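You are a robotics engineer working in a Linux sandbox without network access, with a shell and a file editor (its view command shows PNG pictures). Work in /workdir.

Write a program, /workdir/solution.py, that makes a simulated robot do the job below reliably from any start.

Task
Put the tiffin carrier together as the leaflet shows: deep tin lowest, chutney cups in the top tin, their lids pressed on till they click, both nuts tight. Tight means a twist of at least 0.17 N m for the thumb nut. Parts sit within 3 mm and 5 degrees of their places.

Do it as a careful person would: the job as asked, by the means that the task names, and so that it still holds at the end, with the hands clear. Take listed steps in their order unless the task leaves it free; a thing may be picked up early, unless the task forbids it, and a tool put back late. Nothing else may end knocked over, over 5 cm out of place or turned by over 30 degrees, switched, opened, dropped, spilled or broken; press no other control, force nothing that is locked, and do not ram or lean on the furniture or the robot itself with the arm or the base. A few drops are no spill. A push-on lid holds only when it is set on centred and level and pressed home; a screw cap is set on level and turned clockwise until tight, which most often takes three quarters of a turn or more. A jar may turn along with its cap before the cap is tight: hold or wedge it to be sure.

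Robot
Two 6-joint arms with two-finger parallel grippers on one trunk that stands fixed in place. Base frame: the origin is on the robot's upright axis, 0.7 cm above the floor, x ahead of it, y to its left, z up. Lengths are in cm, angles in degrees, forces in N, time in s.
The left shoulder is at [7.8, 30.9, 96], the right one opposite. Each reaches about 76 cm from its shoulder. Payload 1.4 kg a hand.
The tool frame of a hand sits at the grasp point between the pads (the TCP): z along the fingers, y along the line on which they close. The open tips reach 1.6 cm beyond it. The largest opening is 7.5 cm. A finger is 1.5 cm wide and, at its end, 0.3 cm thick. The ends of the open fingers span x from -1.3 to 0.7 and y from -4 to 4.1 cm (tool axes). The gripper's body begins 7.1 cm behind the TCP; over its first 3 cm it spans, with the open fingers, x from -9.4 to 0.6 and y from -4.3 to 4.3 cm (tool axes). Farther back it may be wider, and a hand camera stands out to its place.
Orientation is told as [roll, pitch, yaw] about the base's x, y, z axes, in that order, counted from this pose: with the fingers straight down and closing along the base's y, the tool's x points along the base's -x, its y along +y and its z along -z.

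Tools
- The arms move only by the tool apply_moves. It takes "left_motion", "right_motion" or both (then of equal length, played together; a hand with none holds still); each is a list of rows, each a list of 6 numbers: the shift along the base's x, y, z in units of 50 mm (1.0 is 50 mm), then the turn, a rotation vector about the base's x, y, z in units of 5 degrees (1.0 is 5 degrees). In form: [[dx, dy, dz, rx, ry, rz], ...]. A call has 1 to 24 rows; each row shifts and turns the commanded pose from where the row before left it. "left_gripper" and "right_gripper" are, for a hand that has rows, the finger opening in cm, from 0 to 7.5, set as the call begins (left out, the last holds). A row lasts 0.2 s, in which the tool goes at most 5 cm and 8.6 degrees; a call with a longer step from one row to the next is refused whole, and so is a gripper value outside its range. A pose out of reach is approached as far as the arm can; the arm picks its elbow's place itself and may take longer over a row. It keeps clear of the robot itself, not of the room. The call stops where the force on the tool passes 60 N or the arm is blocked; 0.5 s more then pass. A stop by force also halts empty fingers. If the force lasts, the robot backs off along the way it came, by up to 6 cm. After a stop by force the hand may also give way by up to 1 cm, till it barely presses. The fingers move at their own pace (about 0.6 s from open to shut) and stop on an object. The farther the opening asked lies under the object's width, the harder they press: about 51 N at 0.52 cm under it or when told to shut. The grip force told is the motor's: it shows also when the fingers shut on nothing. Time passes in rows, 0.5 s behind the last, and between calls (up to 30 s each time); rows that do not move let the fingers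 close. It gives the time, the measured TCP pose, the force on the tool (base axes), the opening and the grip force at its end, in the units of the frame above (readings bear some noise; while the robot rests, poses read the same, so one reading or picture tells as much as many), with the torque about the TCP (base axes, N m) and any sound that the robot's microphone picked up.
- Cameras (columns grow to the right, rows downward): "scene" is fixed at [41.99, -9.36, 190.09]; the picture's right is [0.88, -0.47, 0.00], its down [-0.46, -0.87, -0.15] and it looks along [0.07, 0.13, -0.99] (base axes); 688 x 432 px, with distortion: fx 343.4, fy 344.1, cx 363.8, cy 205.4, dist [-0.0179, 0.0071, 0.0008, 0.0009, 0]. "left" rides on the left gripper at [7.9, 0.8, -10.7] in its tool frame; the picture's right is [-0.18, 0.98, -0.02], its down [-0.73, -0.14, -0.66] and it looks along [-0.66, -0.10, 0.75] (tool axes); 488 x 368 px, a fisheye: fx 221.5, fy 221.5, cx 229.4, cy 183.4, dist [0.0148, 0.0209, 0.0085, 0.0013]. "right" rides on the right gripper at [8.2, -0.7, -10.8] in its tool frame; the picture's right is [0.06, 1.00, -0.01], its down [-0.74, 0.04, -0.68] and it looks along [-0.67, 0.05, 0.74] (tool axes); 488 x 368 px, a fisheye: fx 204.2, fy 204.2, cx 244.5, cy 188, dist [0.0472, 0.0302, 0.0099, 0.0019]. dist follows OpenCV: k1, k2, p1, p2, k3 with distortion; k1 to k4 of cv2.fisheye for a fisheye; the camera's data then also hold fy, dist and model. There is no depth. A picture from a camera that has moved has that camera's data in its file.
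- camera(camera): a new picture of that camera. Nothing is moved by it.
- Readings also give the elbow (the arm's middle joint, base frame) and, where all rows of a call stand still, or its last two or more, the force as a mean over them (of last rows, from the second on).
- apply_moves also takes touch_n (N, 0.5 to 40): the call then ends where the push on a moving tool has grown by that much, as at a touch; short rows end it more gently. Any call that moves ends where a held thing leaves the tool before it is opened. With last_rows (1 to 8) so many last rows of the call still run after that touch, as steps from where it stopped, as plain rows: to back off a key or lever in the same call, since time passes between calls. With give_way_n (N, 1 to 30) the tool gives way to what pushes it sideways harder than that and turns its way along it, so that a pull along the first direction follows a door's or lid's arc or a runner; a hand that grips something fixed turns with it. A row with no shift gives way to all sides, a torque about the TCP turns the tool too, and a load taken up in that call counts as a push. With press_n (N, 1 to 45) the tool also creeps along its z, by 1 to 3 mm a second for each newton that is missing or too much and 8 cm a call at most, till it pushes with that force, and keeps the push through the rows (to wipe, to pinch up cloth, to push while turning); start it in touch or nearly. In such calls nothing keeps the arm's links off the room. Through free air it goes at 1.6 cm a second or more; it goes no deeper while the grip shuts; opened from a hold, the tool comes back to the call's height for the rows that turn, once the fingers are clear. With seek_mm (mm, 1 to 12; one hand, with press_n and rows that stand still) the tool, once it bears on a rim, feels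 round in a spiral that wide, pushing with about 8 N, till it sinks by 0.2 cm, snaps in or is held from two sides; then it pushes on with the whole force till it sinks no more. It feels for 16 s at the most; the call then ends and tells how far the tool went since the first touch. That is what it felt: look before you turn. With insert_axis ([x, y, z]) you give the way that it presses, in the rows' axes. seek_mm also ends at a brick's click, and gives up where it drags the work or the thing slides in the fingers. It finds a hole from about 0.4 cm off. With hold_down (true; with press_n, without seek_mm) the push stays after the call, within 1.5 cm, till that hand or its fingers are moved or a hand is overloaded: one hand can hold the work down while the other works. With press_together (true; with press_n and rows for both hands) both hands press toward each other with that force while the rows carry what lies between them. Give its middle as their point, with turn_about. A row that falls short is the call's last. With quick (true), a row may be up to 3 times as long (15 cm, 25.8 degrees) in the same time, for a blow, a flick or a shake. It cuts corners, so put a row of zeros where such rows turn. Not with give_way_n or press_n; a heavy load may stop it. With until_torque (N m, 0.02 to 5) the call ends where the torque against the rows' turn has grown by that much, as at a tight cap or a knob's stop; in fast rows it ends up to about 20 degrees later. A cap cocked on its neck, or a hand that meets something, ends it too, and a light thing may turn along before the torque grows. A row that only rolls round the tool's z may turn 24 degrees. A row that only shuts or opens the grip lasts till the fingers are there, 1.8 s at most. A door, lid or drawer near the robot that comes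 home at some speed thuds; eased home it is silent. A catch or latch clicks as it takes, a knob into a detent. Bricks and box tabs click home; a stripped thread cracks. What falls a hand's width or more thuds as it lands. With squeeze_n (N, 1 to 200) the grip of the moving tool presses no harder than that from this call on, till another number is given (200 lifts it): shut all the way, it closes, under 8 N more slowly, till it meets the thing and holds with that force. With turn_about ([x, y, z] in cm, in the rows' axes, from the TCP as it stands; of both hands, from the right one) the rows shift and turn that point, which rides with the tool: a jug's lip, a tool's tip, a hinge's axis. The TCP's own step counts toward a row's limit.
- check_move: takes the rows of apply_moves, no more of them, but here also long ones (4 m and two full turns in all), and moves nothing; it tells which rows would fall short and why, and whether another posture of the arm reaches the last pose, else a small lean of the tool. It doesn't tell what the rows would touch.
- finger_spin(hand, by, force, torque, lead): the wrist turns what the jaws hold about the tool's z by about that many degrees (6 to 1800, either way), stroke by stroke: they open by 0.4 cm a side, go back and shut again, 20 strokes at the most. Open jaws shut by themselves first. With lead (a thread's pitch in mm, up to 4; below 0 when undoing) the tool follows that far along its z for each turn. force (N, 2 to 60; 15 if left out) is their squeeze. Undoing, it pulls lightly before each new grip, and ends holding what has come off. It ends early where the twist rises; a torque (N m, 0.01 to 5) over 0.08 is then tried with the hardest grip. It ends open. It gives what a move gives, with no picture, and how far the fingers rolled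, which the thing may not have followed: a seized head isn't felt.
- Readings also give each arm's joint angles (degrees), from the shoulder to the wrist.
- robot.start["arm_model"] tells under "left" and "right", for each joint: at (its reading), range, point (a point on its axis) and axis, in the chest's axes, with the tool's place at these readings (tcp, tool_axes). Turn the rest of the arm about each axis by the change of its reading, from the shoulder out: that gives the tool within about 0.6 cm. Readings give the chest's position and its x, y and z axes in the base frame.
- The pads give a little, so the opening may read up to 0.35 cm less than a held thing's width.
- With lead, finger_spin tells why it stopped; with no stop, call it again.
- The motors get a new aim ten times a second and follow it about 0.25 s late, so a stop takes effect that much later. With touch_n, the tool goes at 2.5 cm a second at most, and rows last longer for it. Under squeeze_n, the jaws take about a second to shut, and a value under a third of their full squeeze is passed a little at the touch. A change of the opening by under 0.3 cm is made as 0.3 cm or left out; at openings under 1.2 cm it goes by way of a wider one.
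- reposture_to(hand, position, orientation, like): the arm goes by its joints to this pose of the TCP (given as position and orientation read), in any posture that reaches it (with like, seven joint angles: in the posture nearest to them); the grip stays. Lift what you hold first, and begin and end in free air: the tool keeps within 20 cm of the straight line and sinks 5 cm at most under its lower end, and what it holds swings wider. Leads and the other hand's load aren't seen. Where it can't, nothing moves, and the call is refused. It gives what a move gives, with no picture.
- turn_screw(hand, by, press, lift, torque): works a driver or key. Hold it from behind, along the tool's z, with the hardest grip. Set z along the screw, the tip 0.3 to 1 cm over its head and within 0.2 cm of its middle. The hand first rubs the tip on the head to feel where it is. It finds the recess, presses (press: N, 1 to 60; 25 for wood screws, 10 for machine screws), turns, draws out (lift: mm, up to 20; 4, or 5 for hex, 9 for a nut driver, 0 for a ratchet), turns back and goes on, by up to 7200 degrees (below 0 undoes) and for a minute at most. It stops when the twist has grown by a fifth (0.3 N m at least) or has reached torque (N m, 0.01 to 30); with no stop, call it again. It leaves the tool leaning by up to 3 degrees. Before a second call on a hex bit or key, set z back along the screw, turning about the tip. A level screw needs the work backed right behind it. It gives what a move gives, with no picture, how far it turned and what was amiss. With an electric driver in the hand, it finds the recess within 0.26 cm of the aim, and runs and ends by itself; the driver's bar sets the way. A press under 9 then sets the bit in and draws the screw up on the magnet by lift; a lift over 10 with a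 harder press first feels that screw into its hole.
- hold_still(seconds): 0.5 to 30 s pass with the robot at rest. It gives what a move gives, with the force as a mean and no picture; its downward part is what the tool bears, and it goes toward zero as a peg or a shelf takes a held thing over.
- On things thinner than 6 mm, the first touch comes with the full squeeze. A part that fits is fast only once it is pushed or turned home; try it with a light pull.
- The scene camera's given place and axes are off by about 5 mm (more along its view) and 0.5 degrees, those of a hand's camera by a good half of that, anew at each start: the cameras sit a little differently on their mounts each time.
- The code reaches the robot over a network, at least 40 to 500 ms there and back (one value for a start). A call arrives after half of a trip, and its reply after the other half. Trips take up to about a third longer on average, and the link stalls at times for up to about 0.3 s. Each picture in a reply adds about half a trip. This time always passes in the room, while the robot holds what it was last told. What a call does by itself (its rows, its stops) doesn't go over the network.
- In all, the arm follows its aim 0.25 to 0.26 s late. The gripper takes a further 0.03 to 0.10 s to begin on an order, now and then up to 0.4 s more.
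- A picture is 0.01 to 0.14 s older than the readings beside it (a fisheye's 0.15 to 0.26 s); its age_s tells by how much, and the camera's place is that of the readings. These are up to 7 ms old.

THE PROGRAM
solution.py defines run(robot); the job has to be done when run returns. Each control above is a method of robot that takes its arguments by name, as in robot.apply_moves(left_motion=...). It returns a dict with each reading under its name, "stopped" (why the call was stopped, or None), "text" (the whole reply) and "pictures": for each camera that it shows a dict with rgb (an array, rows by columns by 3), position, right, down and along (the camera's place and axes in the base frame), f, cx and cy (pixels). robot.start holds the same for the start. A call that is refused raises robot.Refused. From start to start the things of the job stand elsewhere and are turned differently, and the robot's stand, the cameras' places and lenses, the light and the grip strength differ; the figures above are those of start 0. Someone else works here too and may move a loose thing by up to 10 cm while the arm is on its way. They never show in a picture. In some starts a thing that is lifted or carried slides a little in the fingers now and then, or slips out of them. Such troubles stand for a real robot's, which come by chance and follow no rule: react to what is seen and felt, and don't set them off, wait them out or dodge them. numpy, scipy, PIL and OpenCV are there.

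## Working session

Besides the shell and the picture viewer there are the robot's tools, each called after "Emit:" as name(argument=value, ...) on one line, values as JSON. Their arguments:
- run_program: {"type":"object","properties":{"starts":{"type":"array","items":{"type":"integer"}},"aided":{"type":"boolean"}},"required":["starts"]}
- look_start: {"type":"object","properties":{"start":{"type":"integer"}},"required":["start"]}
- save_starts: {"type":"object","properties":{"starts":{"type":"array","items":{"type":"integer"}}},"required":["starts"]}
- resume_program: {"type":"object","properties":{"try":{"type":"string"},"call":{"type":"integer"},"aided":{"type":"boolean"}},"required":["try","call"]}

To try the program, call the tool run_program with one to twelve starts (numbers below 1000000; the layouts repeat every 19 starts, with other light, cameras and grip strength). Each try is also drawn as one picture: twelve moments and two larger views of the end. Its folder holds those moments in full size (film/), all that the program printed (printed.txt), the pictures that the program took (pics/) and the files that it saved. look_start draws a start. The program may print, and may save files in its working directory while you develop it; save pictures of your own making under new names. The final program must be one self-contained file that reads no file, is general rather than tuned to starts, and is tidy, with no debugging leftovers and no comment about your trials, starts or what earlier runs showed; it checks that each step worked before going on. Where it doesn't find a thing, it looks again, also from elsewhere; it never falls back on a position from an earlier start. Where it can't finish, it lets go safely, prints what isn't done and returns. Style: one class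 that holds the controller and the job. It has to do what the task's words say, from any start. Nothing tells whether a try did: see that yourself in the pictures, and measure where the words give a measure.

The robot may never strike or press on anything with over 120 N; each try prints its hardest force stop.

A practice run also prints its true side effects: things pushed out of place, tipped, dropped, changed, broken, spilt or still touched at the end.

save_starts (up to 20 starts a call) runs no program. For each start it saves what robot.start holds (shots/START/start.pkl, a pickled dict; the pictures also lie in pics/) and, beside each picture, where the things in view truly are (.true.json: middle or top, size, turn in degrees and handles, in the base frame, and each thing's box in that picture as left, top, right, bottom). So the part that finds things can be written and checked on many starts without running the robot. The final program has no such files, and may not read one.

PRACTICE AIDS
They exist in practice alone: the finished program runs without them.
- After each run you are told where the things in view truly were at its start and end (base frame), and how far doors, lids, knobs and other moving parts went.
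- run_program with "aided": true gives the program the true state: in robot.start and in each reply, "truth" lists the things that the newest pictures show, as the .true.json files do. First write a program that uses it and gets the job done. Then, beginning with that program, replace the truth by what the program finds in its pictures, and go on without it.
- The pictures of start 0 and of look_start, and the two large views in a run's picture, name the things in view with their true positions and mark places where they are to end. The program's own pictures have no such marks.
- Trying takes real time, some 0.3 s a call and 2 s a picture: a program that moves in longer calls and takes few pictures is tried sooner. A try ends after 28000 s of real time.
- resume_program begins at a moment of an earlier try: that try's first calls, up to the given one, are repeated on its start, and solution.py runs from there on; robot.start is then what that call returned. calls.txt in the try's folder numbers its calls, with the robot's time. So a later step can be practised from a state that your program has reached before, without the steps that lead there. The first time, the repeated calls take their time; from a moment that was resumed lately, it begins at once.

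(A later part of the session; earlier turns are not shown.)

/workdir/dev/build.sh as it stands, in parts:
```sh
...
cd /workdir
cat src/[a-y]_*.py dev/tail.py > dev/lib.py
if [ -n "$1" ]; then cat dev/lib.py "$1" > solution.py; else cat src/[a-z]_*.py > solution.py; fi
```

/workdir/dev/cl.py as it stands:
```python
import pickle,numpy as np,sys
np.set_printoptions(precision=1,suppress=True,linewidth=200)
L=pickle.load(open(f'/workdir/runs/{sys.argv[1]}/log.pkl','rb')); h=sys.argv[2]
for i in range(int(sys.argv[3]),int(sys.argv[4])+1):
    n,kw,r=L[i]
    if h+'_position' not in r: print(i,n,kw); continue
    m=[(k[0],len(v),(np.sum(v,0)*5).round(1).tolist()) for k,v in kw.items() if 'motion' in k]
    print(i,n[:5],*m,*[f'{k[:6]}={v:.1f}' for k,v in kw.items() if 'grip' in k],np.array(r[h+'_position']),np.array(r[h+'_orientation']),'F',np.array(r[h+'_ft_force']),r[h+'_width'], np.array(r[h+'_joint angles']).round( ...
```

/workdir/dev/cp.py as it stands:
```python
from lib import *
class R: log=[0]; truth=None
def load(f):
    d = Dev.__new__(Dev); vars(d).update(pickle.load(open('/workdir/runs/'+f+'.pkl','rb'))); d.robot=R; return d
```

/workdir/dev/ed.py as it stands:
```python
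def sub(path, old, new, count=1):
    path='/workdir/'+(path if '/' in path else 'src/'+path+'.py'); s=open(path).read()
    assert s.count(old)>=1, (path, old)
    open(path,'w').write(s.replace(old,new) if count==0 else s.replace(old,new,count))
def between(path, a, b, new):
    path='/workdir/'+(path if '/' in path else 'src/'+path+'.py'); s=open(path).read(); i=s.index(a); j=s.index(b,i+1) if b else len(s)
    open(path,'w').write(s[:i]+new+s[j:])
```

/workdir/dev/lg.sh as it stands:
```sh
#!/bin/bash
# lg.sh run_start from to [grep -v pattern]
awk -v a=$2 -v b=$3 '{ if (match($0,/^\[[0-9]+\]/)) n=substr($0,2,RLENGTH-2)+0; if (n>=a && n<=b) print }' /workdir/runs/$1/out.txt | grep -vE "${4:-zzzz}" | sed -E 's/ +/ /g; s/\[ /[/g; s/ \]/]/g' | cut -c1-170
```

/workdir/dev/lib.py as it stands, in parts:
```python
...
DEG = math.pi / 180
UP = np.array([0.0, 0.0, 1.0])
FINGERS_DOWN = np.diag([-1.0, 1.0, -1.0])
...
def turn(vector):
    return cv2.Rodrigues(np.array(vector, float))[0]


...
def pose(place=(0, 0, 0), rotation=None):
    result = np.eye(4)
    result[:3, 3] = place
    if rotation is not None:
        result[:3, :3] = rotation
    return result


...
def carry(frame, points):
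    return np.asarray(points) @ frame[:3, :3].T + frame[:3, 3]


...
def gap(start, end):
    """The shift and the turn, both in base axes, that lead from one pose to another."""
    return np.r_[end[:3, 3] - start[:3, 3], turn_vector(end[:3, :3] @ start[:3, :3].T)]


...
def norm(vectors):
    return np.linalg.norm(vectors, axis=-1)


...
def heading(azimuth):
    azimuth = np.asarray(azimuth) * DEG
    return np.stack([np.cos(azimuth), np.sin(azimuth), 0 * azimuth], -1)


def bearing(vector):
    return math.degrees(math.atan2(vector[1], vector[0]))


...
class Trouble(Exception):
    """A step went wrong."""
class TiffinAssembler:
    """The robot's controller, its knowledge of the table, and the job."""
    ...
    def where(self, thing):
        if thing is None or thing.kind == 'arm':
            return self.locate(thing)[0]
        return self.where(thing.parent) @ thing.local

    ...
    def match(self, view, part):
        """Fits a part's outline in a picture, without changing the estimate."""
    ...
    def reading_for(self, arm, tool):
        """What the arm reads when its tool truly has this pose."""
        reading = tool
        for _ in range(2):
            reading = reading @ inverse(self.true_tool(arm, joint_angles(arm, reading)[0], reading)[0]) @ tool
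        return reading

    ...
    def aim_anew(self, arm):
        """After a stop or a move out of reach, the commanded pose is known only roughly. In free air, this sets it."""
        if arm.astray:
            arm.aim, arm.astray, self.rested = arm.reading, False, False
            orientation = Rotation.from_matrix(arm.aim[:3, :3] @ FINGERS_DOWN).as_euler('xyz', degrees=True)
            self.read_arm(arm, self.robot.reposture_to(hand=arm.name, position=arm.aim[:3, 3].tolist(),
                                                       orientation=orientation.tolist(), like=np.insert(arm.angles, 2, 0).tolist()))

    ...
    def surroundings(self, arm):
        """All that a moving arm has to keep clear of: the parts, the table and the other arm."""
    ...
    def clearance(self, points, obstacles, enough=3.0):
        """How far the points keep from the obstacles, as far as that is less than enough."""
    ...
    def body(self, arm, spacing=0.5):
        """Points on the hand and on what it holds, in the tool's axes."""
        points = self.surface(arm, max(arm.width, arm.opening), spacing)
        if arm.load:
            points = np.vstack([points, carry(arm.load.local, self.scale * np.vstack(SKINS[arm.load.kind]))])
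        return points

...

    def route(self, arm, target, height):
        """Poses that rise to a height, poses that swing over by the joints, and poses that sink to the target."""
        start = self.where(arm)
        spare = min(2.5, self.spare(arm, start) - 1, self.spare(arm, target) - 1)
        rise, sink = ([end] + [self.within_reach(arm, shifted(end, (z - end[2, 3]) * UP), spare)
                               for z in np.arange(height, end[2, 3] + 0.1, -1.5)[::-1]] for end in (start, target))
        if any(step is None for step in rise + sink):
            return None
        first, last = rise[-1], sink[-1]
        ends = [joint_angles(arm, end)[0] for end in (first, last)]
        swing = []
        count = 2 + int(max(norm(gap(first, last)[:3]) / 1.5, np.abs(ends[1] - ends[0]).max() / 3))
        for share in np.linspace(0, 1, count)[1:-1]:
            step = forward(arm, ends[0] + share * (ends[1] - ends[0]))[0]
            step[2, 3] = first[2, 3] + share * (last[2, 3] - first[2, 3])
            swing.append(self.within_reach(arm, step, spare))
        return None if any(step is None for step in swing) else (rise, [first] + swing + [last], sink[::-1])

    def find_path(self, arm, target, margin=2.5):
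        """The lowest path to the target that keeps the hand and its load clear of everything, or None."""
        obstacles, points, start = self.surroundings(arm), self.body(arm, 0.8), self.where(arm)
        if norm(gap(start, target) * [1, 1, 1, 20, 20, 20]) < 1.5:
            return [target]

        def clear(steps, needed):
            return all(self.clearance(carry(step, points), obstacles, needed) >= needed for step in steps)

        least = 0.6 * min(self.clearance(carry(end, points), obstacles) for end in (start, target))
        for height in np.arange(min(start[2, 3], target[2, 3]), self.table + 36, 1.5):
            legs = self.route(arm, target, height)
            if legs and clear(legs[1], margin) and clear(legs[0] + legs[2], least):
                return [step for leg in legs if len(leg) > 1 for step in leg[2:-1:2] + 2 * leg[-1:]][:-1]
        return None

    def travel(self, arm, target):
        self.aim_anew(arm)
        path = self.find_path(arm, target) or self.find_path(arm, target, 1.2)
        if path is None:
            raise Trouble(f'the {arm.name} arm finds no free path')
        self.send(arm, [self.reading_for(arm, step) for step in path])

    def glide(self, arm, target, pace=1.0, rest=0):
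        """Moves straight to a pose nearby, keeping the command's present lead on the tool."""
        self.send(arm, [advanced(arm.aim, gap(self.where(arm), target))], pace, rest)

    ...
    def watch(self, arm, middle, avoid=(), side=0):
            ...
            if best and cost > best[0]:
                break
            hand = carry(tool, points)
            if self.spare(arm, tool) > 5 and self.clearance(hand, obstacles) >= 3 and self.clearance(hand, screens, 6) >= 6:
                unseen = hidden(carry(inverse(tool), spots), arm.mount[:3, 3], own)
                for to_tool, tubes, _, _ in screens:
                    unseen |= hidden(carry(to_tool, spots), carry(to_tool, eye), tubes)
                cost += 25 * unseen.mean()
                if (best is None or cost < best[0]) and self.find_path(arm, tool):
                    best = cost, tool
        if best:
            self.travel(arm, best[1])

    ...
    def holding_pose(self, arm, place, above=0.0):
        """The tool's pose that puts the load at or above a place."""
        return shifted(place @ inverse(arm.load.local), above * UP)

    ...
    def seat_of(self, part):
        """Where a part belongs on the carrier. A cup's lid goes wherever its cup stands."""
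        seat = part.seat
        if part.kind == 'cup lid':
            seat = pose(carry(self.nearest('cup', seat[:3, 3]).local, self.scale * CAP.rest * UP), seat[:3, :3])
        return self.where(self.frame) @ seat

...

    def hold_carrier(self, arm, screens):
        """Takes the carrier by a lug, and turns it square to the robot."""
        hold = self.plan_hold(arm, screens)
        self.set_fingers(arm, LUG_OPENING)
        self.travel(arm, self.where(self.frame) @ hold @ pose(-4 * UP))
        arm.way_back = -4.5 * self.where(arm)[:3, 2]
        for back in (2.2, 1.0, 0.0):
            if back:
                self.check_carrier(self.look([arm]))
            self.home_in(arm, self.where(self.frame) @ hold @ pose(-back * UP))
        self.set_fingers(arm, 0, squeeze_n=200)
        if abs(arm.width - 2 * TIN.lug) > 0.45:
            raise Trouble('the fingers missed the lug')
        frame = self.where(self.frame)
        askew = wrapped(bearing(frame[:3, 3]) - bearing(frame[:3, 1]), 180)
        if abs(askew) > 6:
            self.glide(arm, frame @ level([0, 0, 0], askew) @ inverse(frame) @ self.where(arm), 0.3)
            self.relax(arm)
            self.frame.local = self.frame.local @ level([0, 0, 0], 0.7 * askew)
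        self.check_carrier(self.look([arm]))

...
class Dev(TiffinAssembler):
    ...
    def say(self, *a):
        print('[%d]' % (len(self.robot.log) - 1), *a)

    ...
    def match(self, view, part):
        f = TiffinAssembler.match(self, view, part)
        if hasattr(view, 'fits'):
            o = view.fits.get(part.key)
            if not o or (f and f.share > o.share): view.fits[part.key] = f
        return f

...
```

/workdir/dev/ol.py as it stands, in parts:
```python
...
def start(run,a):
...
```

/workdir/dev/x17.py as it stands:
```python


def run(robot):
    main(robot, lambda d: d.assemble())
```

```bash
cd /workdir/dev && export OMP_NUM_THREADS=1 && cat > e.py <<'EOF'
from ed import *
sub('e_motion', "def route(self, arm, target, height):", "def route(self, arm, start, target, height):")
sub('e_motion', """        start = self.where(arm)
        spare = min(2.5,""", """        spare = min(2.5,""")
sub('e_motion', "def find_path(self, arm, target, margin=2.5):", "def find_path(self, arm, start, target, margin=2.5):")
sub('e_motion', "obstacles, points, start = self.surroundings(arm), self.body(arm, 0.8), self.where(arm)", "obstacles, points = self.surroundings(arm), self.body(arm, 0.8)")
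sub('e_motion', "self.clearance(carry(end, points), obstacles) for end", "self.clearance(carry(end, points), obstacles, 1.2 * margin) for end")
sub('e_motion', "self.route(arm, target, height)", "self.route(arm, start, target, height)")
between('e_motion', "    def travel(self", "    def glide(", '''    def find_detour(self, arm, start, target, margin):
        """A path by way of a high spot in front of the shoulder, or None."""
        stops = [pose(arm.foot * [1, 1, 0] + reach * heading(azimuth) + (self.table + 25) * UP,
                      turn(UP * (azimuth + 90 - bearing(start[:3, 1])) * DEG) @ start[:3, :3])
                 for azimuth in range(-80, 81, 20) for reach in (28, 40)]
        for stop in sorted(stops, key=lambda stop: norm(gap(start, stop)[:3]) + norm(gap(stop, target)[:3])):
            first = self.spare(arm, stop) > 5 and self.find_path(arm, start, stop, margin)
            second = first and self.find_path(arm, stop, target, margin)
            if second:
                return first + second
        return None

    def travel(self, arm, target):
        self.aim_anew(arm)
        for margin, planner in itertools.product((2.5, 1.2, 0.4), (self.find_path, self.find_detour)):
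            path = planner(arm, self.where(arm), target, margin)
            if path:
                return self.send(arm, [self.reading_for(arm, step) for step in path], 1.8 * margin)
        raise Trouble(f'the {arm.name} arm finds no free path')

''')
sub('e_motion', "self.find_path(arm, tool):", "self.find_path(arm, self.where(arm), tool):")
sub('dev/tail.py', "    def hold_carrier(", """    def find_detour(self, arm, start, target, margin):
        t = time.time(); r = TiffinAssembler.find_detour(self, arm, start, target, margin); self.say('DETOUR', margin, bool(r), '%.0fs' % (time.time() - t)); return r

    def hold_carrier(""")
EOF
python3 e.py && bash build.sh dev/x17.py && cat > t63.py <<'EOF'
from ol import *
from lib import *
d=start('032_start91',173); arm=d.right; self=d
def send(arm,aims,*a):
    for t in aims[::2]: print(t[:3,3],round(d.spare(arm,t)),end=' ')
d.send=send
d.travel(arm,d.holding_pose(arm,d.seat_of(arm.load),17.3))
EOF
python3 t63.py; echo; python3 t55.py nut 032 | cut -c1-100 | awk '{printf "%s; ", $0; if (NR%2==0) print ""}' | head -70
```

```text
[173] DETOUR 2.5 True 0s
[40.62  5.96 84.07] 6 [39.76  6.05 85.06] 9 [37.86  6.06 87.05] 15 [35.74  5.88 89.04] 21 [33.48  5.53 91.05] 26 [31.13  5.03 93.05] 30 [28.77  4.39 95.07] 33 [26.47  3.64 97.09] 36 [27.98  2.44 97.74] 37 [33.12  0.22 97.05] 38 [38.02 -2.81 96.37] 39 
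032/77 1638 sh3 low 0.62 est 0.18 0.03 true [-0.25] 0; 032/77 1903 sh0 low 0.57 est 0.02 0.11 true [-0.25] 0; 
032/78 1550 sh0 low 0.74 est 0.06 -0.07 true [-0.25] 0; 032/78 1783 sh0 low 0.56 est 0.14 0.03 true [-0.25] 0; 
032/79 1226 sh0 low 0.51 est 0.05 0.08 true [-0.2] 0; 032/79 1444 sh0 low 0.55 est 0.04 0.05 true [-0.2] 0; 
032/80 1219 sh0 low 0.55 est 0.05 0.07 true [-0.25] 0; 032/80 1449 sh0 low 0.64 est 0.10 0.02 true [-0.25] 0; 
032/81 1203 sh1 low 0.54 est 0.18 0.09 true [-0.15] 0; 032/81 1450 sh3 low 0.26 est 0.24 0.40 true [0.05] 2; 
032/81 1484 sh3 low 0.23 est 0.21 0.45 true [0.05] 2; 032/81 1517 sh3 low 0.34 est 0.43 0.32 true [-0.15] 0; 
032/81 1555 sh3 low 0.12 est 0.26 0.50 true [0.05] 1; 032/81 1588 sh3 low 0.30 est 0.30 0.31 true [-0.15] 0; 
032/81 1621 sh3 low 0.11 est 0.12 0.49 true [0.05] 1; 032/81 1656 sh3 low 0.27 est 0.25 0.35 true [-0.15] 0; 
032/81 1690 sh3 low 0.23 est 0.24 0.36 true [-0.15] 0; 032/81 1821 sh3 low 0.35 est 0.15 0.24 true [-0.15] 0; 
032/81 1854 sh3 low 0.34 est 0.14 0.30 true [-0.15] 0; 032/81 1886 sh3 low 0.28 est 0.21 0.33 true [-0.15] 0; 
032/81 1923 sh3 low 0.29 est 0.12 0.27 true [-0.15] 0; 032/81 1960 sh3 low 0.36 est 0.25 0.38 true [-0.05] 1; 
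032/81 1998 sh3 low 0.17 est 0.74 1.80 true [1.35] 0; 032/81 2045 sh3 low 0.34 est 0.55 1.43 true [0.65] 4; 
032/81 2092 sh3 low -0.35 est 1.23 2.25 true [1.55] 7; 032/81 2229 sh3 low -0.17 est 0.14 0.85 true [0.25] 3; 
032/81 2264 sh3 low -0.28 est 0.20 0.89 true [0.25] 3; 032/81 2300 sh3 low -0.29 est 0.09 0.92 true [0.25] 3; 
032/81 2345 sh3 low -0.28 est 0.14 0.92 true [0.15] 3; 032/81 2384 sh3 low -0.31 est 0.17 0.97 true [0.15] 3; 
032/81 2423 sh3 low -0.52 est 0.23 1.09 true [0.35] 3; 032/81 2470 sh3 low -0.37 est 0.16 0.97 true [0.15] 3; 
032/81 2506 sh3 low -0.61 est 0.34 1.18 true [0.35] 3; 032/81 2649 sh3 low -0.33 est 0.39 0.96 true [0.25] 3; 
032/81 2696 sh3 low -0.52 est 0.14 1.10 true [0.35] 3; 032/81 2736 sh3 low -0.49 est 0.27 1.10 true [0.35] 2; 
032/81 2783 sh3 low -0.47 est 0.22 1.10 true [0.35] 1; 032/81 2826 sh2 low 0.65 est 0.99 -0.03 true [-0.75] 2; 
032/81 2865 sh3 low -0.48 est 0.30 1.12 true [0.35] 0; 032/81 2907 sh3 low -0.48 est 0.31 1.17 true [0.35] 0; 
032/81 2956 sh3 low -0.08 est 0.49 0.88 true [0.15] 1; 032/81 3087 sh3 low -0.45 est 0.03 1.17 true [0.45] 1; 
032/81 3126 sh3 low -0.47 est 0.25 1.13 true [0.35] 0; 032/81 3167 sh3 low -0.54 est 0.21 1.24 true [0.45] 1; 
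032/81 3217 sh3 low -0.39 est 0.36 1.03 true [0.25] 3; 032/81 3255 sh3 low -0.59 est 0.29 1.20 true [0.35] 4; 
032/81 3294 sh3 low -0.55 est 0.22 1.20 true [0.35] 3; 032/81 3343 sh3 low -0.40 est 0.30 1.01 true [0.15] 3; 
032/81 3392 sh3 low -0.15 est 0.53 0.88 true [0.05] 3; 032/81 3537 sh3 low -0.47 est 0.86 1.16 true [0.25] 11; 
032/81 3580 sh3 low -0.38 est 0.06 1.03 true [-0.15] 3; 032/81 3629 sh3 low -0.40 est 0.11 0.99 true [-0.15] 3; 
032/81 3670 sh3 low -0.33 est 0.13 0.99 true [-0.15] 2; 032/81 3712 sh3 low -0.36 est 0.15 0.99 true [-0.05] 2; 
032/81 3750 sh3 low -0.30 est 0.10 0.95 true [-0.05] 2; 032/81 3801 sh3 low -0.34 est 0.48 0.96 true [-0.05] 2; 
032/81 3850 sh3 low -0.07 est 0.03 0.76 true [-0.25] 2; 032/83 1901 sh0 low 0.51 est 0.19 0.07 true [-0.2] 0; 
032/83 2215 sh0 low 0.51 est 0.09 0.11 true [-0.2] 0; 032/88 1325 sh0 low 0.49 est 0.13 0.15 true [-0.1] 0; 
032/88 1565 sh3 low 0.47 est 0.04 0.15 true [-0.1] 0; 032/90 1314 sh1 low 0.52 est 0.16 0.15 true [-0.15] 0; 
032/90 1540 sh3 low 0.24 est 0.17 0.44 true [-0.15] 0; 032/90 1575 sh3 low 0.20 est 0.21 0.46 true [-0.15] 0; 
032/90 1613 sh3 low 0.15 est 0.08 0.51 true [-0.15] 0; 032/90 1653 sh3 low 0.13 est 0.20 0.53 true [-0.15] 0; 
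032/90 1690 sh3 low 0.16 est 0.25 0.54 true [-0.15] 0; 032/90 1732 sh3 low 0.01 est 0.19 0.61 true [-0.05] 6; 
032/90 1772 sh3 low 0.25 est 0.14 0.41 true [-0.15] 0; 032/90 1805 sh3 low 0.23 est 0.11 0.45 true [-0.15] 1; 
032/90 1936 sh0 low 0.47 est 0.11 0.20 true [-0.15] 0; 032/90 1968 sh3 low 0.44 est 0.10 0.25 true [-0.15] 0; 
032/90 2002 sh3 low 0.39 est 0.16 0.28 true [-0.15] 0; 032/90 2039 sh3 low -2.69 est 2.67 3.87 true [3.35] 3; 
032/90 2062 sh3 low -3.52 est 3.18 7.19 true [6.65] 3; 032/90 2115 sh3 low -3.12 est 5.90 7.33 true [6.65] 5; 
032/90 2296 sh3 low 0.30 est 0.09 0.43 true [-0.15] 0; 032/90 2331 sh3 low 0.24 est 0.27 0.46 true [-0.15] 0; 
032/90 2368 sh3 low 0.25 est 0.07 0.46 true [-0.15] 0; 032/90 2400 sh3 low -0.24 est 0.01 1.49 true [0.85] 0; 
032/90 2437 sh3 low -0.31 est 0.70 2.62 true [1.95] 1; 032/90 2469 sh3 low -1.09 est 1.34 5.01 true [4.35] 1; 
032/90 2518 sh3 low 0.09 est 0.75 3.91 true [3.15] 1; 032/90 2564 sh3 low 0.14 est 0.83 3.99 true [3.35] 6; 
032/90 2693 sh3 low 0.37 est 0.21 0.35 true [-0.15] 0; 032/90 2729 sh3 low 0.35 est 0.06 0.35 true [-0.15] 0; 
032/90 2761 sh3 low 0.29 est 0.14 0.38 true [-0.15] 0; 032/90 2793 sh3 low -1.04 est 0.33 2.57 true [1.95] 0; 
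032/90 2832 sh3 low 0.16 est 0.45 2.28 true [1.65] 2; 032/90 2875 sh3 low 0.11 est 0.60 2.86 true [2.25] 2; 
032/90 2922 sh3 low 0.30 est 0.39 2.49 true [1.85] 2; 032/90 2968 sh3 low 0.26 est 0.52 2.39 true [1.75] 3; 
032/90 3099 sh3 low 0.36 est 0.12 0.38 true [-0.15] 0; 032/90 3134 sh3 low 0.30 est 0.12 0.36 true [-0.15] 0; 
032/90 3171 sh3 low 0.39 est 0.15 0.33 true [-0.15] 0; 032/90 3194 sh3 low -1.92 est 0.25 3.98 true [3.35] 0; 
032/90 3232 sh3 low 0.21 est 0.22 1.01 true [0.35] 1; 032/90 3275 sh3 low 0.17 est 0.68 2.07 true [1.45] 0; 
032/90 3322 sh3 low 0.20 est 0.88 1.66 true [0.95] 0; 032/90 3379 sh3 low 0.08 est 0.59 1.63 true [0.95] 2; 
032/90 3500 sh0 low 0.52 est 0.16 0.18 true [-0.15] 0; 
```

```bash
cd /workdir/dev && bash lg.sh 032_start90 1310 1580 "follow|shake|shut" | cut -c1-150 | head -60
```

```text
[1310] lower 0.52 of 0.75 in 19 calls miss [0.15 0.08] lag [0.17 -0.02 0.49]
[1314] seat error nut [0.16 0.15] z/s 15.85
[1314] nut true [44.8, 2.1, 90.1] 37.0 0 err [-0.53 -0.05 -0.41] yaw 15.4 tilt 1.1
[1314] frame true [43.9, -4.8, 81.5] -98.0 0 err [-0.63 -0.19 -0.37] yaw 0.5 tilt 0.1
[1321] seat error nut [0.04 0.29] z/s 15.99
[1321] nut true [44.8, 2.1, 90.1] 37.0 0 err [-0.67 -0.13 -0.27] yaw 15.2 tilt 0.3
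[1321] frame true [43.9, -4.8, 81.5] -98.0 0 err [-0.65 -0.18 -0.37] yaw 0.7 tilt 0.1
[1321] seat error nut [0.04 0.29] z/s 15.99
[1321] nut true [44.8, 2.1, 90.1] 37.0 0 err [-0.67 -0.13 -0.27] yaw 15.2 tilt 0.3
[1321] frame true [43.9, -4.8, 81.5] -98.0 0 err [-0.65 -0.18 -0.37] yaw 0.7 tilt 0.1
[1325] plan stroke 108 tilt 49
[1347] held right tilt 75 z 9.4
[1347] frame true [43.9, -4.8, 81.5] -98.0 0 err [-0.71 -0.13 -0.36] yaw 0.2 tilt 0.1
[1347] plan stroke 108 tilt 49
[1352] seat error nut [0.06 0.18] z/s 15.88
[1352] nut true [44.8, 2.1, 90.1] 37.0 0 err [-0.64 -0.09 -0.38] yaw 15.0 tilt 1.1
[1352] frame true [43.9, -4.8, 81.5] -98.0 0 err [-0.73 -0.15 -0.36] yaw 0.2 tilt 0.1
[1352] seat error nut [0.06 0.18] z/s 15.88
[1352] nut true [44.8, 2.1, 90.1] 37.0 0 err [-0.64 -0.09 -0.38] yaw 15.0 tilt 1.1
[1352] frame true [43.9, -4.8, 81.5] -98.0 0 err [-0.73 -0.15 -0.36] yaw 0.2 tilt 0.1
[1468] CHECKPOINT 14
[1468] STEP 15 start_nut ['right', inf] t=1750
[1468] plan nut 13 right cost 1.6 tilt 0 0.2s
[1482] lower 0.10 of 0.00 in 7 calls miss [0.03 0.01] lag [0.12 -0.08 -0.31]
[1489] lower 0.09 of 0.00 in 5 calls miss [-0.14 0.02] lag [0. -0.19 -0.23]
[1494] lower -0.02 of 0.00 in 5 calls miss [0.04 -0.03] lag [0.01 -0.2 -0.29]
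[1510] lower 0.25 of 0.00 in 5 calls miss [-0.04 -0.1] lag [0.03 -0.44 -0.24]
[1536] lower 0.24 of 0.75 in 23 calls miss [0. 0.04] lag [-0.15 -0.18 0.88]
[1540] seat error nut [0.17 0.44] z/s 16.14
[1540] nut true [42.9, -11.7, 90.1] -98.0 0 err [-0.54 0.02 -0.13] yaw 45.6 tilt 0.5
[1540] frame true [43.9, -4.8, 81.5] -98.0 0 err [-0.59 -0.14 -0.38] yaw 0.2 tilt 0.1
[1541] lower 0.30 of 0.00 in 0 calls miss [0.02 0.06] lag [0.07 -0.23 -0.85]
[1571] lower 0.20 of 0.75 in 27 calls miss [-0.02 -0.12] lag [-0.07 -0.26 0.49]
[1575] seat error nut [0.21 0.46] z/s 16.15
[1575] nut true [42.6, -12.2, 90.1] -99.0 0 err [-0.5 0.04 -0.11] yaw 45.4 tilt 0.5
[1575] frame true [43.8, -5.3, 81.5] -99.0 0 err [-0.7 -0.13 -0.38] yaw -0.7 tilt 0.1
[1576] lower 0.17 of 0.00 in 0 calls miss [0.09 0.05] lag [-0.06 -0.18 -0.73]
```

```bash
cd /workdir/dev && bash lg.sh 032_start90 1494 1541 "shake|shut|true|lower" | cut -c1-150; ls ../runs/032_start90/ov_15[0-4]*; cat mont.py; python3 mont.py /tmp/m.jpg 2 0.7 ../runs/032_start90/ov_1539.jpg ../runs/032_start90/ov_1540.jpg; python3 - <<'EOF'
import pickle,glob
from cp import *
for s in (77,78,79,80,81,83,85,88,90):
    L=pickle.load(open(f'/workdir/runs/032_start{s}/log.pkl','rb'))
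    T={t['name']:t['size'] for t in L[0][2]['truth']}
    print(s,T['tiffin frame'],T['thumb nut'],T['tiffin handle'],T['cup lid'],[round(load(f'032_start{s}/cp_{k}').scale,3) for k in ('01','05','08','13','14') if glob.glob(f'/workdir/runs/032_start{s}/cp_{k}.pkl')])
EOF
```

```text
[1498] follow nut 0.62/49 0.62/49 moved [-0.01 0.06 -0.1] [-0.6 -0.1 -0.1] 
[1505] follow nut 0.62/49 0.62/49 moved [-0.01 -0. 0.] [-0.1 0.2 0.] 
[1505] follow frame 0.55/1240 0.55/1249 moved [-0.06 -0.06 -0.] [-0. -0. -0.] 
[1513] follow nut 0.53/49 0.50/49 moved [-0. 0.01 0.01] [0. 0.1 -0.] 
[1513] follow frame 0.59/1272 0.59/1271 moved [0.02 -0.01 -0.] [0. 0. -0.2] 
[1540] follow frame 0.57/1236 0.60/1246 0.07/1230 moved [0.05 -0.23 -0.] [-0. 0. -0.5] 
[1540] follow nut 0.60/49 0.59/49 moved [-0.01 0.01 0.02] [0. 0.2 -0.] 
[1540] seat error nut [0.17 0.44] z/s 16.14
../runs/032_start90/ov_1504.jpg
../runs/032_start90/ov_1505.jpg
../runs/032_start90/ov_1512.jpg
../runs/032_start90/ov_1513.jpg
../runs/032_start90/ov_1539.jpg
../runs/032_start90/ov_1540.jpg
../runs/032_start90/ov_1543.jpg
../runs/032_start90/ov_1544.jpg
import sys
from PIL import Image
def mont(files, out, cols=2, scale=1.5, crop=None):
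    ims=[Image.open(f).convert('RGB') for f in files]
    if crop: ims=[i.crop(crop) for i in ims]
    ims=[i.resize((int(i.width*scale),int(i.height*scale)),Image.BICUBIC) for i in ims]
    w=max(i.width for i in ims);h=max(i.height for i in ims)
    W=Image.new('RGB',(w*cols,h*((len(ims)+cols-1)//cols)))
    for k,i in enumerate(ims): W.paste(i,(w*(k%cols),h*(k//cols)))
    W.save(out)
if __name__=='__main__':
    out,cols,scale=sys.argv[1],int(sys.argv[2]),float(sys.argv[3])
    a=sys.argv[4:];crop=None
    if ',' in a[0]: crop=tuple(map(int,a[0].split(',')));a=a[1:]
    mont(a,out,cols,scale,crop)
77 [16.1, 11.7, 16.1] [2.5, 2.5, 1.4] [16.0, 2.0, 5.0] [4.4, 4.4, 0.9] [np.float64(0.999), np.float64(1.0), np.float64(1.0), np.float64(1.001), np.float64(1.002)]
78 [16.7, 12.2, 16.7] [2.6, 2.6, 1.4] [16.6, 2.1, 5.1] [4.5, 4.5, 0.9] [np.float64(1.018), np.float64(1.021), np.float64(1.023), np.float64(1.027), np.float64(1.028)]
79 [15.9, 11.6, 15.9] [2.5, 2.5, 1.3] [15.8, 2.0, 4.9] [4.3, 4.3, 0.9] [np.float64(0.983), np.float64(0.986), np.float64(0.988), np.float64(0.988), np.float64(0.989)]
80 [15.6, 11.4, 15.6] [2.4, 2.4, 1.3] [15.5, 2.0, 4.8] [4.2, 4.2, 0.8] [np.float64(0.967), np.float64(0.973), np.float64(0.973), np.float64(0.973), np.float64(0.974)]
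81 [15.4, 11.2, 15.4] [2.4, 2.4, 1.3] [15.3, 1.9, 4.7] [4.2, 4.2, 0.8] [np.float64(0.951), np.float64(0.955), np.float64(0.955), np.float64(0.956), np.float64(0.956)]
83 [16.4, 11.9, 16.4] [2.6, 2.6, 1.4] [16.3, 2.1, 5.0] [4.4, 4.4, 0.9] [np.float64(1.02), np.float64(1.023), np.float64(1.023), np.float64(1.023), np.float64(1.023)]
85 [16.6, 12.1, 16.6] [2.6, 2.6, 1.4] [16.5, 2.1, 5.1] [4.5, 4.5, 0.9] [np.float64(1.017), np.float64(1.029), np.float64(1.03)]
88 [15.9, 11.6, 15.9] [2.5, 2.5, 1.3] [15.8, 2.0, 4.9] [4.3, 4.3, 0.9] [np.float64(0.975), np.float64(0.984), np.float64(0.985), np.float64(0.986), np.float64(0.987)]
90 [16.1, 11.7, 16.1] [2.5, 2.5, 1.4] [16.0, 2.0, 5.0] [4.4, 4.4, 0.9] [np.float64(1.003), np.float64(1.004), np.float64(1.003), np.float64(1.004), np.float64(1.004)]
```

View /tmp/m.jpg

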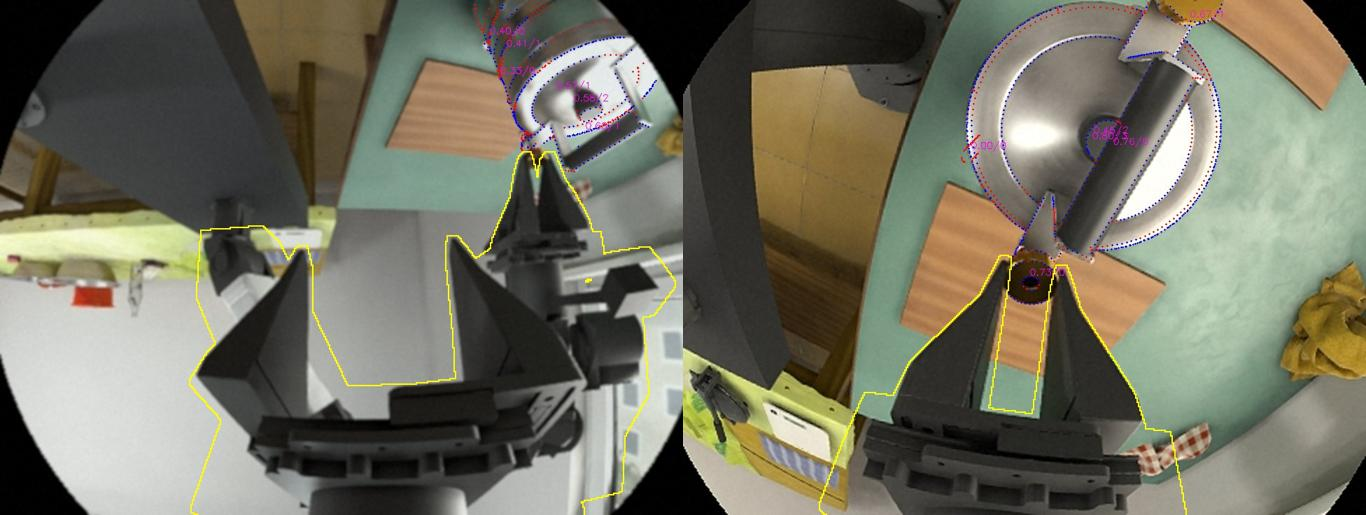

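```bash
cd /workdir/dev && export OMP_NUM_THREADS=1 && cat > t64.py <<'EOF'
import pickle,sys,re,numpy as np
from lib import *
def tip(r,h):
    return carry(pose(r[h+'_position'],Rotation.from_euler('xyz',r[h+'_orientation'],degrees=True).as_matrix()@FINGERS_DOWN),[0.1,0,2.0])
for run,a,b in (('032_start81',1379,1700),('032_start81',1750,1970),('032_start90',1468,1810),('030_start65',1418,1530),('030_start67',1505,1610),('030_start74',1938,2050)):
    L=pickle.load(open(f'/workdir/runs/{run}/log.pkl','rb')); print(run)
    for l in open(f'/workdir/runs/{run}/out.txt'):
        m=re.match(r'\[(\d+)\] +lower (\S+) of 0.75 in (\d+)',l)
        if m and a<int(m[1])<b:
            i=int(m[1]); n=int(m[3]); T=L[i+4][2]['truth']+L[i+3][2]['truth']; p=np.array(L[i][2]['right_position'])
            fr=[t for t in T if t['name']=='tiffin frame'][0]; t=min([t for t in T if t['name']=='thumb nut'],key=lambda t:norm(p-t['centre']))
            z=[tip(L[j][2],'right')[2] for j in range(i-13,i+3)]
            print(i,t['centre'],fr['centre'],fr['yaw'],' '.join('%d'%round(100*(x-88)) for x in z))
EOF
python3 t64.py
```

```text
032_start81
1446 [42.5, -10.6, 89.2] [43.4, -4.2, 80.8] -102.0 15 13 13 12 11 10 11 11 11 14 17 13 12 12 17 16
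1480 [42.4, -10.7, 89.2] [43.4, -4.2, 80.8] -102.0 15 14 14 14 13 12 13 13 12 15 13 12 12 12 18 15
1513 [42.1, -11.0, 89.0] [43.5, -4.5, 80.8] -102.0 16 15 18 18 15 4 4 2 2 3 2 1 1 -1 3 3
1551 [42.2, -11.2, 89.2] [43.4, -4.8, 80.8] -103.0 14 16 12 17 12 12 16 14 13 12 13 15 14 13 16 14
1584 [41.7, -11.6, 89.0] [43.3, -5.1, 80.8] -103.0 11 13 4 -2 -1 -2 -3 -2 0 -1 -2 -2 -4 -4 0 -1
1617 [41.8, -11.9, 89.2] [43.2, -5.3, 80.8] -104.0 12 12 11 12 9 11 11 12 10 11 13 13 12 13 12 12
1652 [41.7, -12.0, 89.0] [43.3, -5.5, 80.8] -104.0 1 -1 3 -1 -2 -2 -2 -3 -4 2 0 -2 -3 -5 -1 -3
1686 [41.5, -12.3, 89.0] [43.2, -5.8, 80.8] -105.0 8 8 10 12 9 -4 -4 -4 -7 -8 -5 -7 -6 -8 -5 -5
032_start81
1817 [41.4, -12.5, 89.0] [43.1, -6.1, 80.8] -105.0 -6 -7 -8 -7 -8 -9 -6 -8 -8 -9 -9 -10 -10 -10 -6 -8
1850 [41.1, -12.9, 89.0] [43.4, -6.6, 80.8] -110.0 6 7 -6 -6 -6 -7 -2 -7 -9 -10 -6 -6 -7 -9 -6 -8
1882 [41.2, -13.0, 89.0] [43.5, -6.8, 80.8] -110.0 9 8 -4 -6 -5 -2 -1 -3 -5 -5 -5 -5 -8 -7 -3 -5
1919 [41.0, -13.1, 89.0] [43.2, -6.8, 80.8] -110.0 -5 -7 -2 -6 -6 -7 -6 -6 -6 -6 -6 -6 -6 -6 -2 -4
1956 [41.0, -13.4, 89.1] [43.1, -7.1, 80.8] -109.0 -8 -8 -8 -7 -8 -9 -7 -7 -7 -7 -7 -7 -7 -7 10 8
032_start90
1536 [42.9, -11.7, 90.1] [43.9, -4.8, 81.5] -98.0 192 193 195 191 191 187 190 187 186 185 190 187 185 183 195 192
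1571 [42.6, -12.2, 90.1] [43.8, -5.3, 81.5] -99.0 195 192 192 190 194 189 192 189 187 188 190 191 187 186 194 191
1609 [42.3, -12.7, 90.1] [43.5, -5.8, 81.5] -100.0 197 193 195 192 188 193 190 190 194 191 190 195 187 189 197 195
1649 [42.3, -13.2, 90.1] [43.5, -6.3, 81.5] -99.0 198 196 197 194 197 195 193 192 193 192 195 196 193 191 197 196
1686 [42.1, -13.5, 90.1] [43.3, -6.6, 81.5] -100.0 196 194 193 191 192 193 191 190 188 194 193 196 188 185 194 193
1728 [41.9, -14.0, 90.2] [43.2, -7.1, 81.5] -100.0 201 202 202 201 200 199 205 204 197 197 200 199 198 199 199 199
1768 [42.0, -14.1, 90.1] [43.1, -7.2, 81.5] -100.0 184 183 182 186 184 183 184 184 181 181 182 181 180 176 185 183
1801 [41.9, -14.2, 90.1] [43.0, -7.3, 81.5] -100.0 185 184 183 184 183 182 184 184 182 184 187 185 183 182 188 189
030_start65
1490 [44.6, -6.6, 89.7] [44.6, 0.1, 81.1] -90.0 118 116 115 117 117 117 115 117 114 116 118 116 116 114 120 117
1523 [44.4, -7.0, 89.6] [44.5, -0.1, 81.1] -91.0 134 137 145 122 118 117 119 118 118 120 109 100 101 101 103 101
030_start67
1574 [44.6, -9.9, 89.9] [44.8, -3.4, 81.6] -93.0 127 125 128 130 130 129 129 125 126 125 126 125 125 124 133 128
1603 [44.4, -10.1, 89.6] [44.8, -3.5, 81.6] -93.0 198 187 180 182 157 143 129 127 127 99 103 101 101 96 99 99
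030_start74
2006 [46.8, -8.7, 90.8] [47.3, -2.3, 82.4] -96.0 158 155 156 161 155 153 155 159 157 157 157 155 155 155 159 155
2040 [46.5, -9.0, 90.5] [47.3, -2.3, 82.4] -97.0 155 155 159 156 153 156 155 154 133 135 135 133 134 133 131 129
```

```bash
cd /workdir/dev && python3 cl.py 032_start90 right 2000 2045 j | cut -c1-190 | sed -E 's/ +/ /g; s/apply //'
```

```text
2000 ('l', 1, [0.0, 0.0, 0.0, 0.0, 0.0, 0.0]) [ 41.8 -14.3 91.4] [-1.7 -9.8 83.4] F [1.3 0.9 2.7] 2.41 [ 26. 26. 0. 86. 61. 83. -57.]
2001 camera {'camera': 'left'}
2002 camera {'camera': 'right'}
2003 ('r', 5, [0.0, 0.0, 2.0, 0.0, 0.0, 0.0]) [ 41.6 -14.2 92.4] [-1.1 -9.6 83.4] F [-0.6 -0.5 -3.5] 2.41 [ 26. 26. 0. 84. 64. 83. -57.]
2004 ('l', 4, [-2.3, -6.0, -3.2, 14.4, 4.8, 19.1]) [ 41.7 -14.3 92.4] [-1.1 -9.6 83.3] F [ 0.7 0.7 -1.2] 2.41 [ 26. 26. 0. 84. 64. 83. -57.]
2005 ('l', 1, [0.0, 0.0, 0.0, 0.0, 0.0, 0.0]) [ 41.7 -14.3 92.4] [-1.1 -9.6 83.3] F [ 1.4 0.9 -1. ] 2.41 [ 26. 26. 0. 84. 64. 83. -57.]
2006 camera {'camera': 'right'}
2007 camera {'camera': 'left'}
2008 camera {'camera': 'right'}
2009 camera {'camera': 'left'}
2010 ('r', 1, [-0.0, 0.1, 0.0, -0.1, 0.1, -1.4]) [ 41.6 -14.3 92.4] [-1. -9.5 82.9] F [-0.6 -0.4 0.4] 2.41 [ 26. 26. 0. 84. 64. 83. -56.]
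2011 ('r', 1, [-0.0, 0.1, 0.0, -0.0, 0.1, -1.2]) [ 41.6 -14.3 92.4] [-1. -9.6 83. ] F [-0.3 -0.9 -0.5] 2.41 [ 26. 26. 0. 84. 64. 83. -56.]
2012 ('r', 1, [-0.0, 0.1, 0.0, -0.1, 0.1, -1.2]) [ 41.6 -14.3 92.4] [-1. -9.6 83. ] F [ 0.6 -0.2 -1.6] 2.41 [ 26. 26. 0. 84. 64. 83. -56.]
2013 ('r', 1, [-0.0, 0.1, 0.0, -0.1, 0.1, -1.2]) [ 41.6 -14.3 92.4] [-1. -9.6 83. ] F [-0.3 0.1 -1.9] 2.41 [ 26. 26. 0. 84. 64. 83. -56.]
2014 ('r', 1, [-0.0, 0.1, 0.0, -0.1, 0.1, -1.2]) [ 41.6 -14.3 92.4] [-1. -9.6 83. ] F [-0.4 0.7 -1.5] 2.41 [ 26. 26. 0. 84. 64. 83. -56.]
2015 ('r', 1, [-0.0, 0.1, 0.0, -0.1, 0.1, -1.2]) [ 41.6 -14.3 92.4] [-1. -9.6 83. ] F [-0.3 -0.5 -0.7] 2.41 [ 26. 26. 0. 84. 64. 83. -56.]
2016 ('r', 1, [-0.0, 0.1, 0.0, -0.1, 0.1, -1.2]) [ 41.6 -14.3 92.4] [-1. -9.6 83. ] F [-0.2 0. -0.9] 2.41 [ 26. 26. 0. 84. 64. 83. -56.]
2017 ('r', 1, [-0.0, 0.1, 0.0, -0.1, 0.1, -1.2]) [ 41.6 -14.3 92.4] [-1. -9.6 83. ] F [-0.1 0.1 -0.6] 2.41 [ 26. 26. 0. 84. 64. 83. -56.]
2018 ('r', 1, [-0.0, 0.1, 0.0, -0.1, 0.1, -1.2]) [ 41.6 -14.3 92.4] [-1. -9.6 83. ] F [ 0. -0.2 -0.8] 2.41 [ 26. 26. 0. 84. 64. 83. -56.]
2019 ('r', 1, [-0.0, 0.1, 0.0, -0.1, 0.1, -1.2]) [ 41.6 -14.3 92.4] [-1. -9.6 83. ] F [-1.3 -0.2 -1.3] 2.41 [ 26. 26. 0. 84. 64. 83. -56.]
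2020 ('r', 1, [-0.0, 0.1, 0.0, -0.1, 0.1, -1.2]) [ 41.6 -14.3 92.4] [-1. -9.6 83. ] F [ 0.1 0. -1. ] 2.41 [ 26. 26. 0. 84. 64. 83. -56.]
2021 ('r', 1, [-0.0, 0.1, 0.0, -0.1, 0.1, -1.2]) [ 41.6 -14.3 92.4] [-1. -9.6 83. ] F [ 0.1 -0.1 -1.6] 2.41 [ 26. 26. 0. 84. 64. 83. -56.]
2022 ('r', 1, [-0.0, 0.1, 0.0, -0.1, 0.1, -1.2]) [ 41.6 -14.3 92.4] [-1. -9.6 83. ] F [-0.6 -0.4 -1.8] 2.41 [ 26. 26. 0. 84. 64. 83. -56.]
2023 ('r', 1, [-0.0, 0.1, 0.0, -0.1, 0.1, -1.2]) [ 41.6 -14.3 92.4] [-1. -9.6 83. ] F [ 0.8 0.8 -1.2] 2.41 [ 26. 26. 0. 84. 64. 83. -56.]
2024 ('r', 1, [-0.0, 0.1, 0.0, -0.1, 0.1, -1.2]) [ 41.6 -14.3 92.4] [-1. -9.6 83. ] F [-0.1 0.3 -1.3] 2.41 [ 26. 26. 0. 84. 64. 83. -56.]
2025 ('r', 1, [-0.0, 0.1, 0.0, -0.1, 0.1, -1.2]) [ 41.6 -14.3 92.4] [-1. -9.6 83. ] F [ 0.4 0.1 -0.8] 2.41 [ 26. 26. 0. 84. 64. 83. -56.]
2026 ('r', 1, [-0.0, 0.1, 0.0, -0.1, 0.1, -1.2]) [ 41.6 -14.3 92.4] [-1. -9.6 83. ] F [-0.3 0. -1.6] 2.41 [ 26. 26. 0. 84. 64. 83. -56.]
2027 ('r', 1, [-0.0, 0.1, 0.0, -0.1, 0.1, -1.2]) [ 41.6 -14.3 92.4] [-1. -9.6 83. ] F [ 0.5 -0.7 -1.6] 2.41 [ 26. 26. 0. 84. 64. 83. -56.]
2028 ('r', 1, [-0.0, 0.1, -0.3, -0.1, 0.1, -1.2]) [ 41.6 -14.3 92.4] [-1. -9.6 83. ] F [-0.4 -0.3 -0.6] 2.41 [ 26. 26. 0. 84. 64. 83. -56.]
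2029 ('r', 1, [-0.0, 0.1, -0.3, -0.1, 0.1, -1.2]) [ 41.6 -14.3 92.4] [-1. -9.6 83. ] F [ 0.5 -0.1 -0.3] 2.41 [ 26. 26. 0. 84. 64. 83. -56.]
2030 ('r', 1, [-0.0, 0.1, -0.3, -0.1, 0.1, -1.2]) [ 41.6 -14.3 92.4] [-1. -9.6 83. ] F [ 0.9 0.4 -1.4] 2.41 [ 26. 26. 0. 84. 64. 83. -56.]
2031 ('r', 1, [-0.0, 0.1, -0.3, -0.1, 0.1, -1.2]) [ 41.6 -14.3 92.4] [-1. -9.6 83. ] F [-0.4 0. -0.8] 2.41 [ 26. 26. 0. 84. 64. 83. -56.]
2032 ('r', 1, [0.0, 0.0, -0.3, 0.0, 0.0, 0.0]) [ 41.6 -14.3 92.4] [-1. -9.6 83. ] F [-0.3 -0.3 -1. ] 2.41 [ 26. 26. 0. 84. 64. 83. -56.]
2033 ('r', 20, [-0.0, 0.0, 0.5, 0.0, 0.0, 0.0]) [ 41.5 -14.3 93. ] [-1.3 -9.8 83.6] F [-1.5 -1.1 -1.5] 2.41 [ 26. 26. 0. 84. 65. 82. -57.]
2034 ('r', 16, [-0.0, 0.0, 0.5, 0.0, 0.0, 0.0]) [ 41.5 -14.3 93.5] [-1.2 -9.6 83.9] F [ 3.4 2.1 -0.3] 2.41 [ 26. 26. 0. 82. 66. 82. -57.]
2035 ('r', 16, [0.0, 0.0, 0.5, 0.0, 0.0, 0.0]) [ 41.5 -14.3 94.3] [-1.6 -9.9 83.7] F [-0.5 -0.7 2. ] 2.41 [ 26. 25. 0. 81. 67. 82. -57.]
2036 ('r', 4, [-0.1, -2.7, 0.8, 1.7, -1.7, 27.5]) [ 41.3 -16.8 94.9] [ -3.3 -11.2 111.8] F [6.1 1.4 1.9] 2.41 [ 22. 20. 0. 87. 70. 79. -89.]
2037 ('l', 1, [0.0, 0.0, 0.0, 0.0, 0.0, 0.0]) [ 41.3 -16.9 94.9] [ -3.2 -11.3 111.6] F [ 1.5 0.4 -0.5] 2.41 [ 22. 20. 0. 87. 70. 79. -89.]
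2038 camera {'camera': 'left'}
2039 camera {'camera': 'right'}
2040 ('r', 4, [0.0, 0.0, -1.6, 0.0, 0.0, 0.0]) [ 41.3 -16.9 93.6] [ -3.3 -11.3 111.6] F [2. 1.3 0.4] 2.41 [ 22. 20. 0. 90. 67. 79. -89.]
2041 ('r', 2, [0.2, 1.3, 0.0, -1.4, 0.6, -13.0]) [ 41.4 -15.7 93.6] [ -2.5 -10.4 98.8] F [-3.5 -1.6 -1.4] 2.41 [ 24. 22. 0. 87. 66. 81. -74.]
2042 ('r', 1, [0.2, 0.7, 0.0, -0.7, 0.5, -7.4]) [ 41.7 -15. 93.5] [-1.8 -9.6 91.3] F [-4.9 -2.8 -2. ] 2.41 [ 25. 24. 0. 84. 66. 82. -66.]
2043 ('r', 1, [0.0, 0.4, 0.0, -0.2, 0.3, -4.0]) [ 41.7 -14.7 93.5] [-1.6 -9.4 86.9] F [-3.1 -2.8 -1.3] 2.41 [ 26. 25. 0. 83. 66. 83. -61.]
2044 ('r', 1, [0.0, 0.3, 0.0, 0.0, 0.2, -2.1]) [ 41.8 -14.4 93.6] [-1.6 -9.7 85.1] F [-2.4 -1.8 -2.4] 2.41 [ 26. 26. 0. 82. 66. 82. -59.]
2045 ('r', 1, [-0.0, 0.2, 0.0, -0.1, 0.3, -1.3]) [ 41.9 -14.4 93.6] [-1.4 -9.4 84.5] F [3.3 2.4 0.4] 2.41 [ 26. 26. 0. 82. 66. 83. -58.]
```

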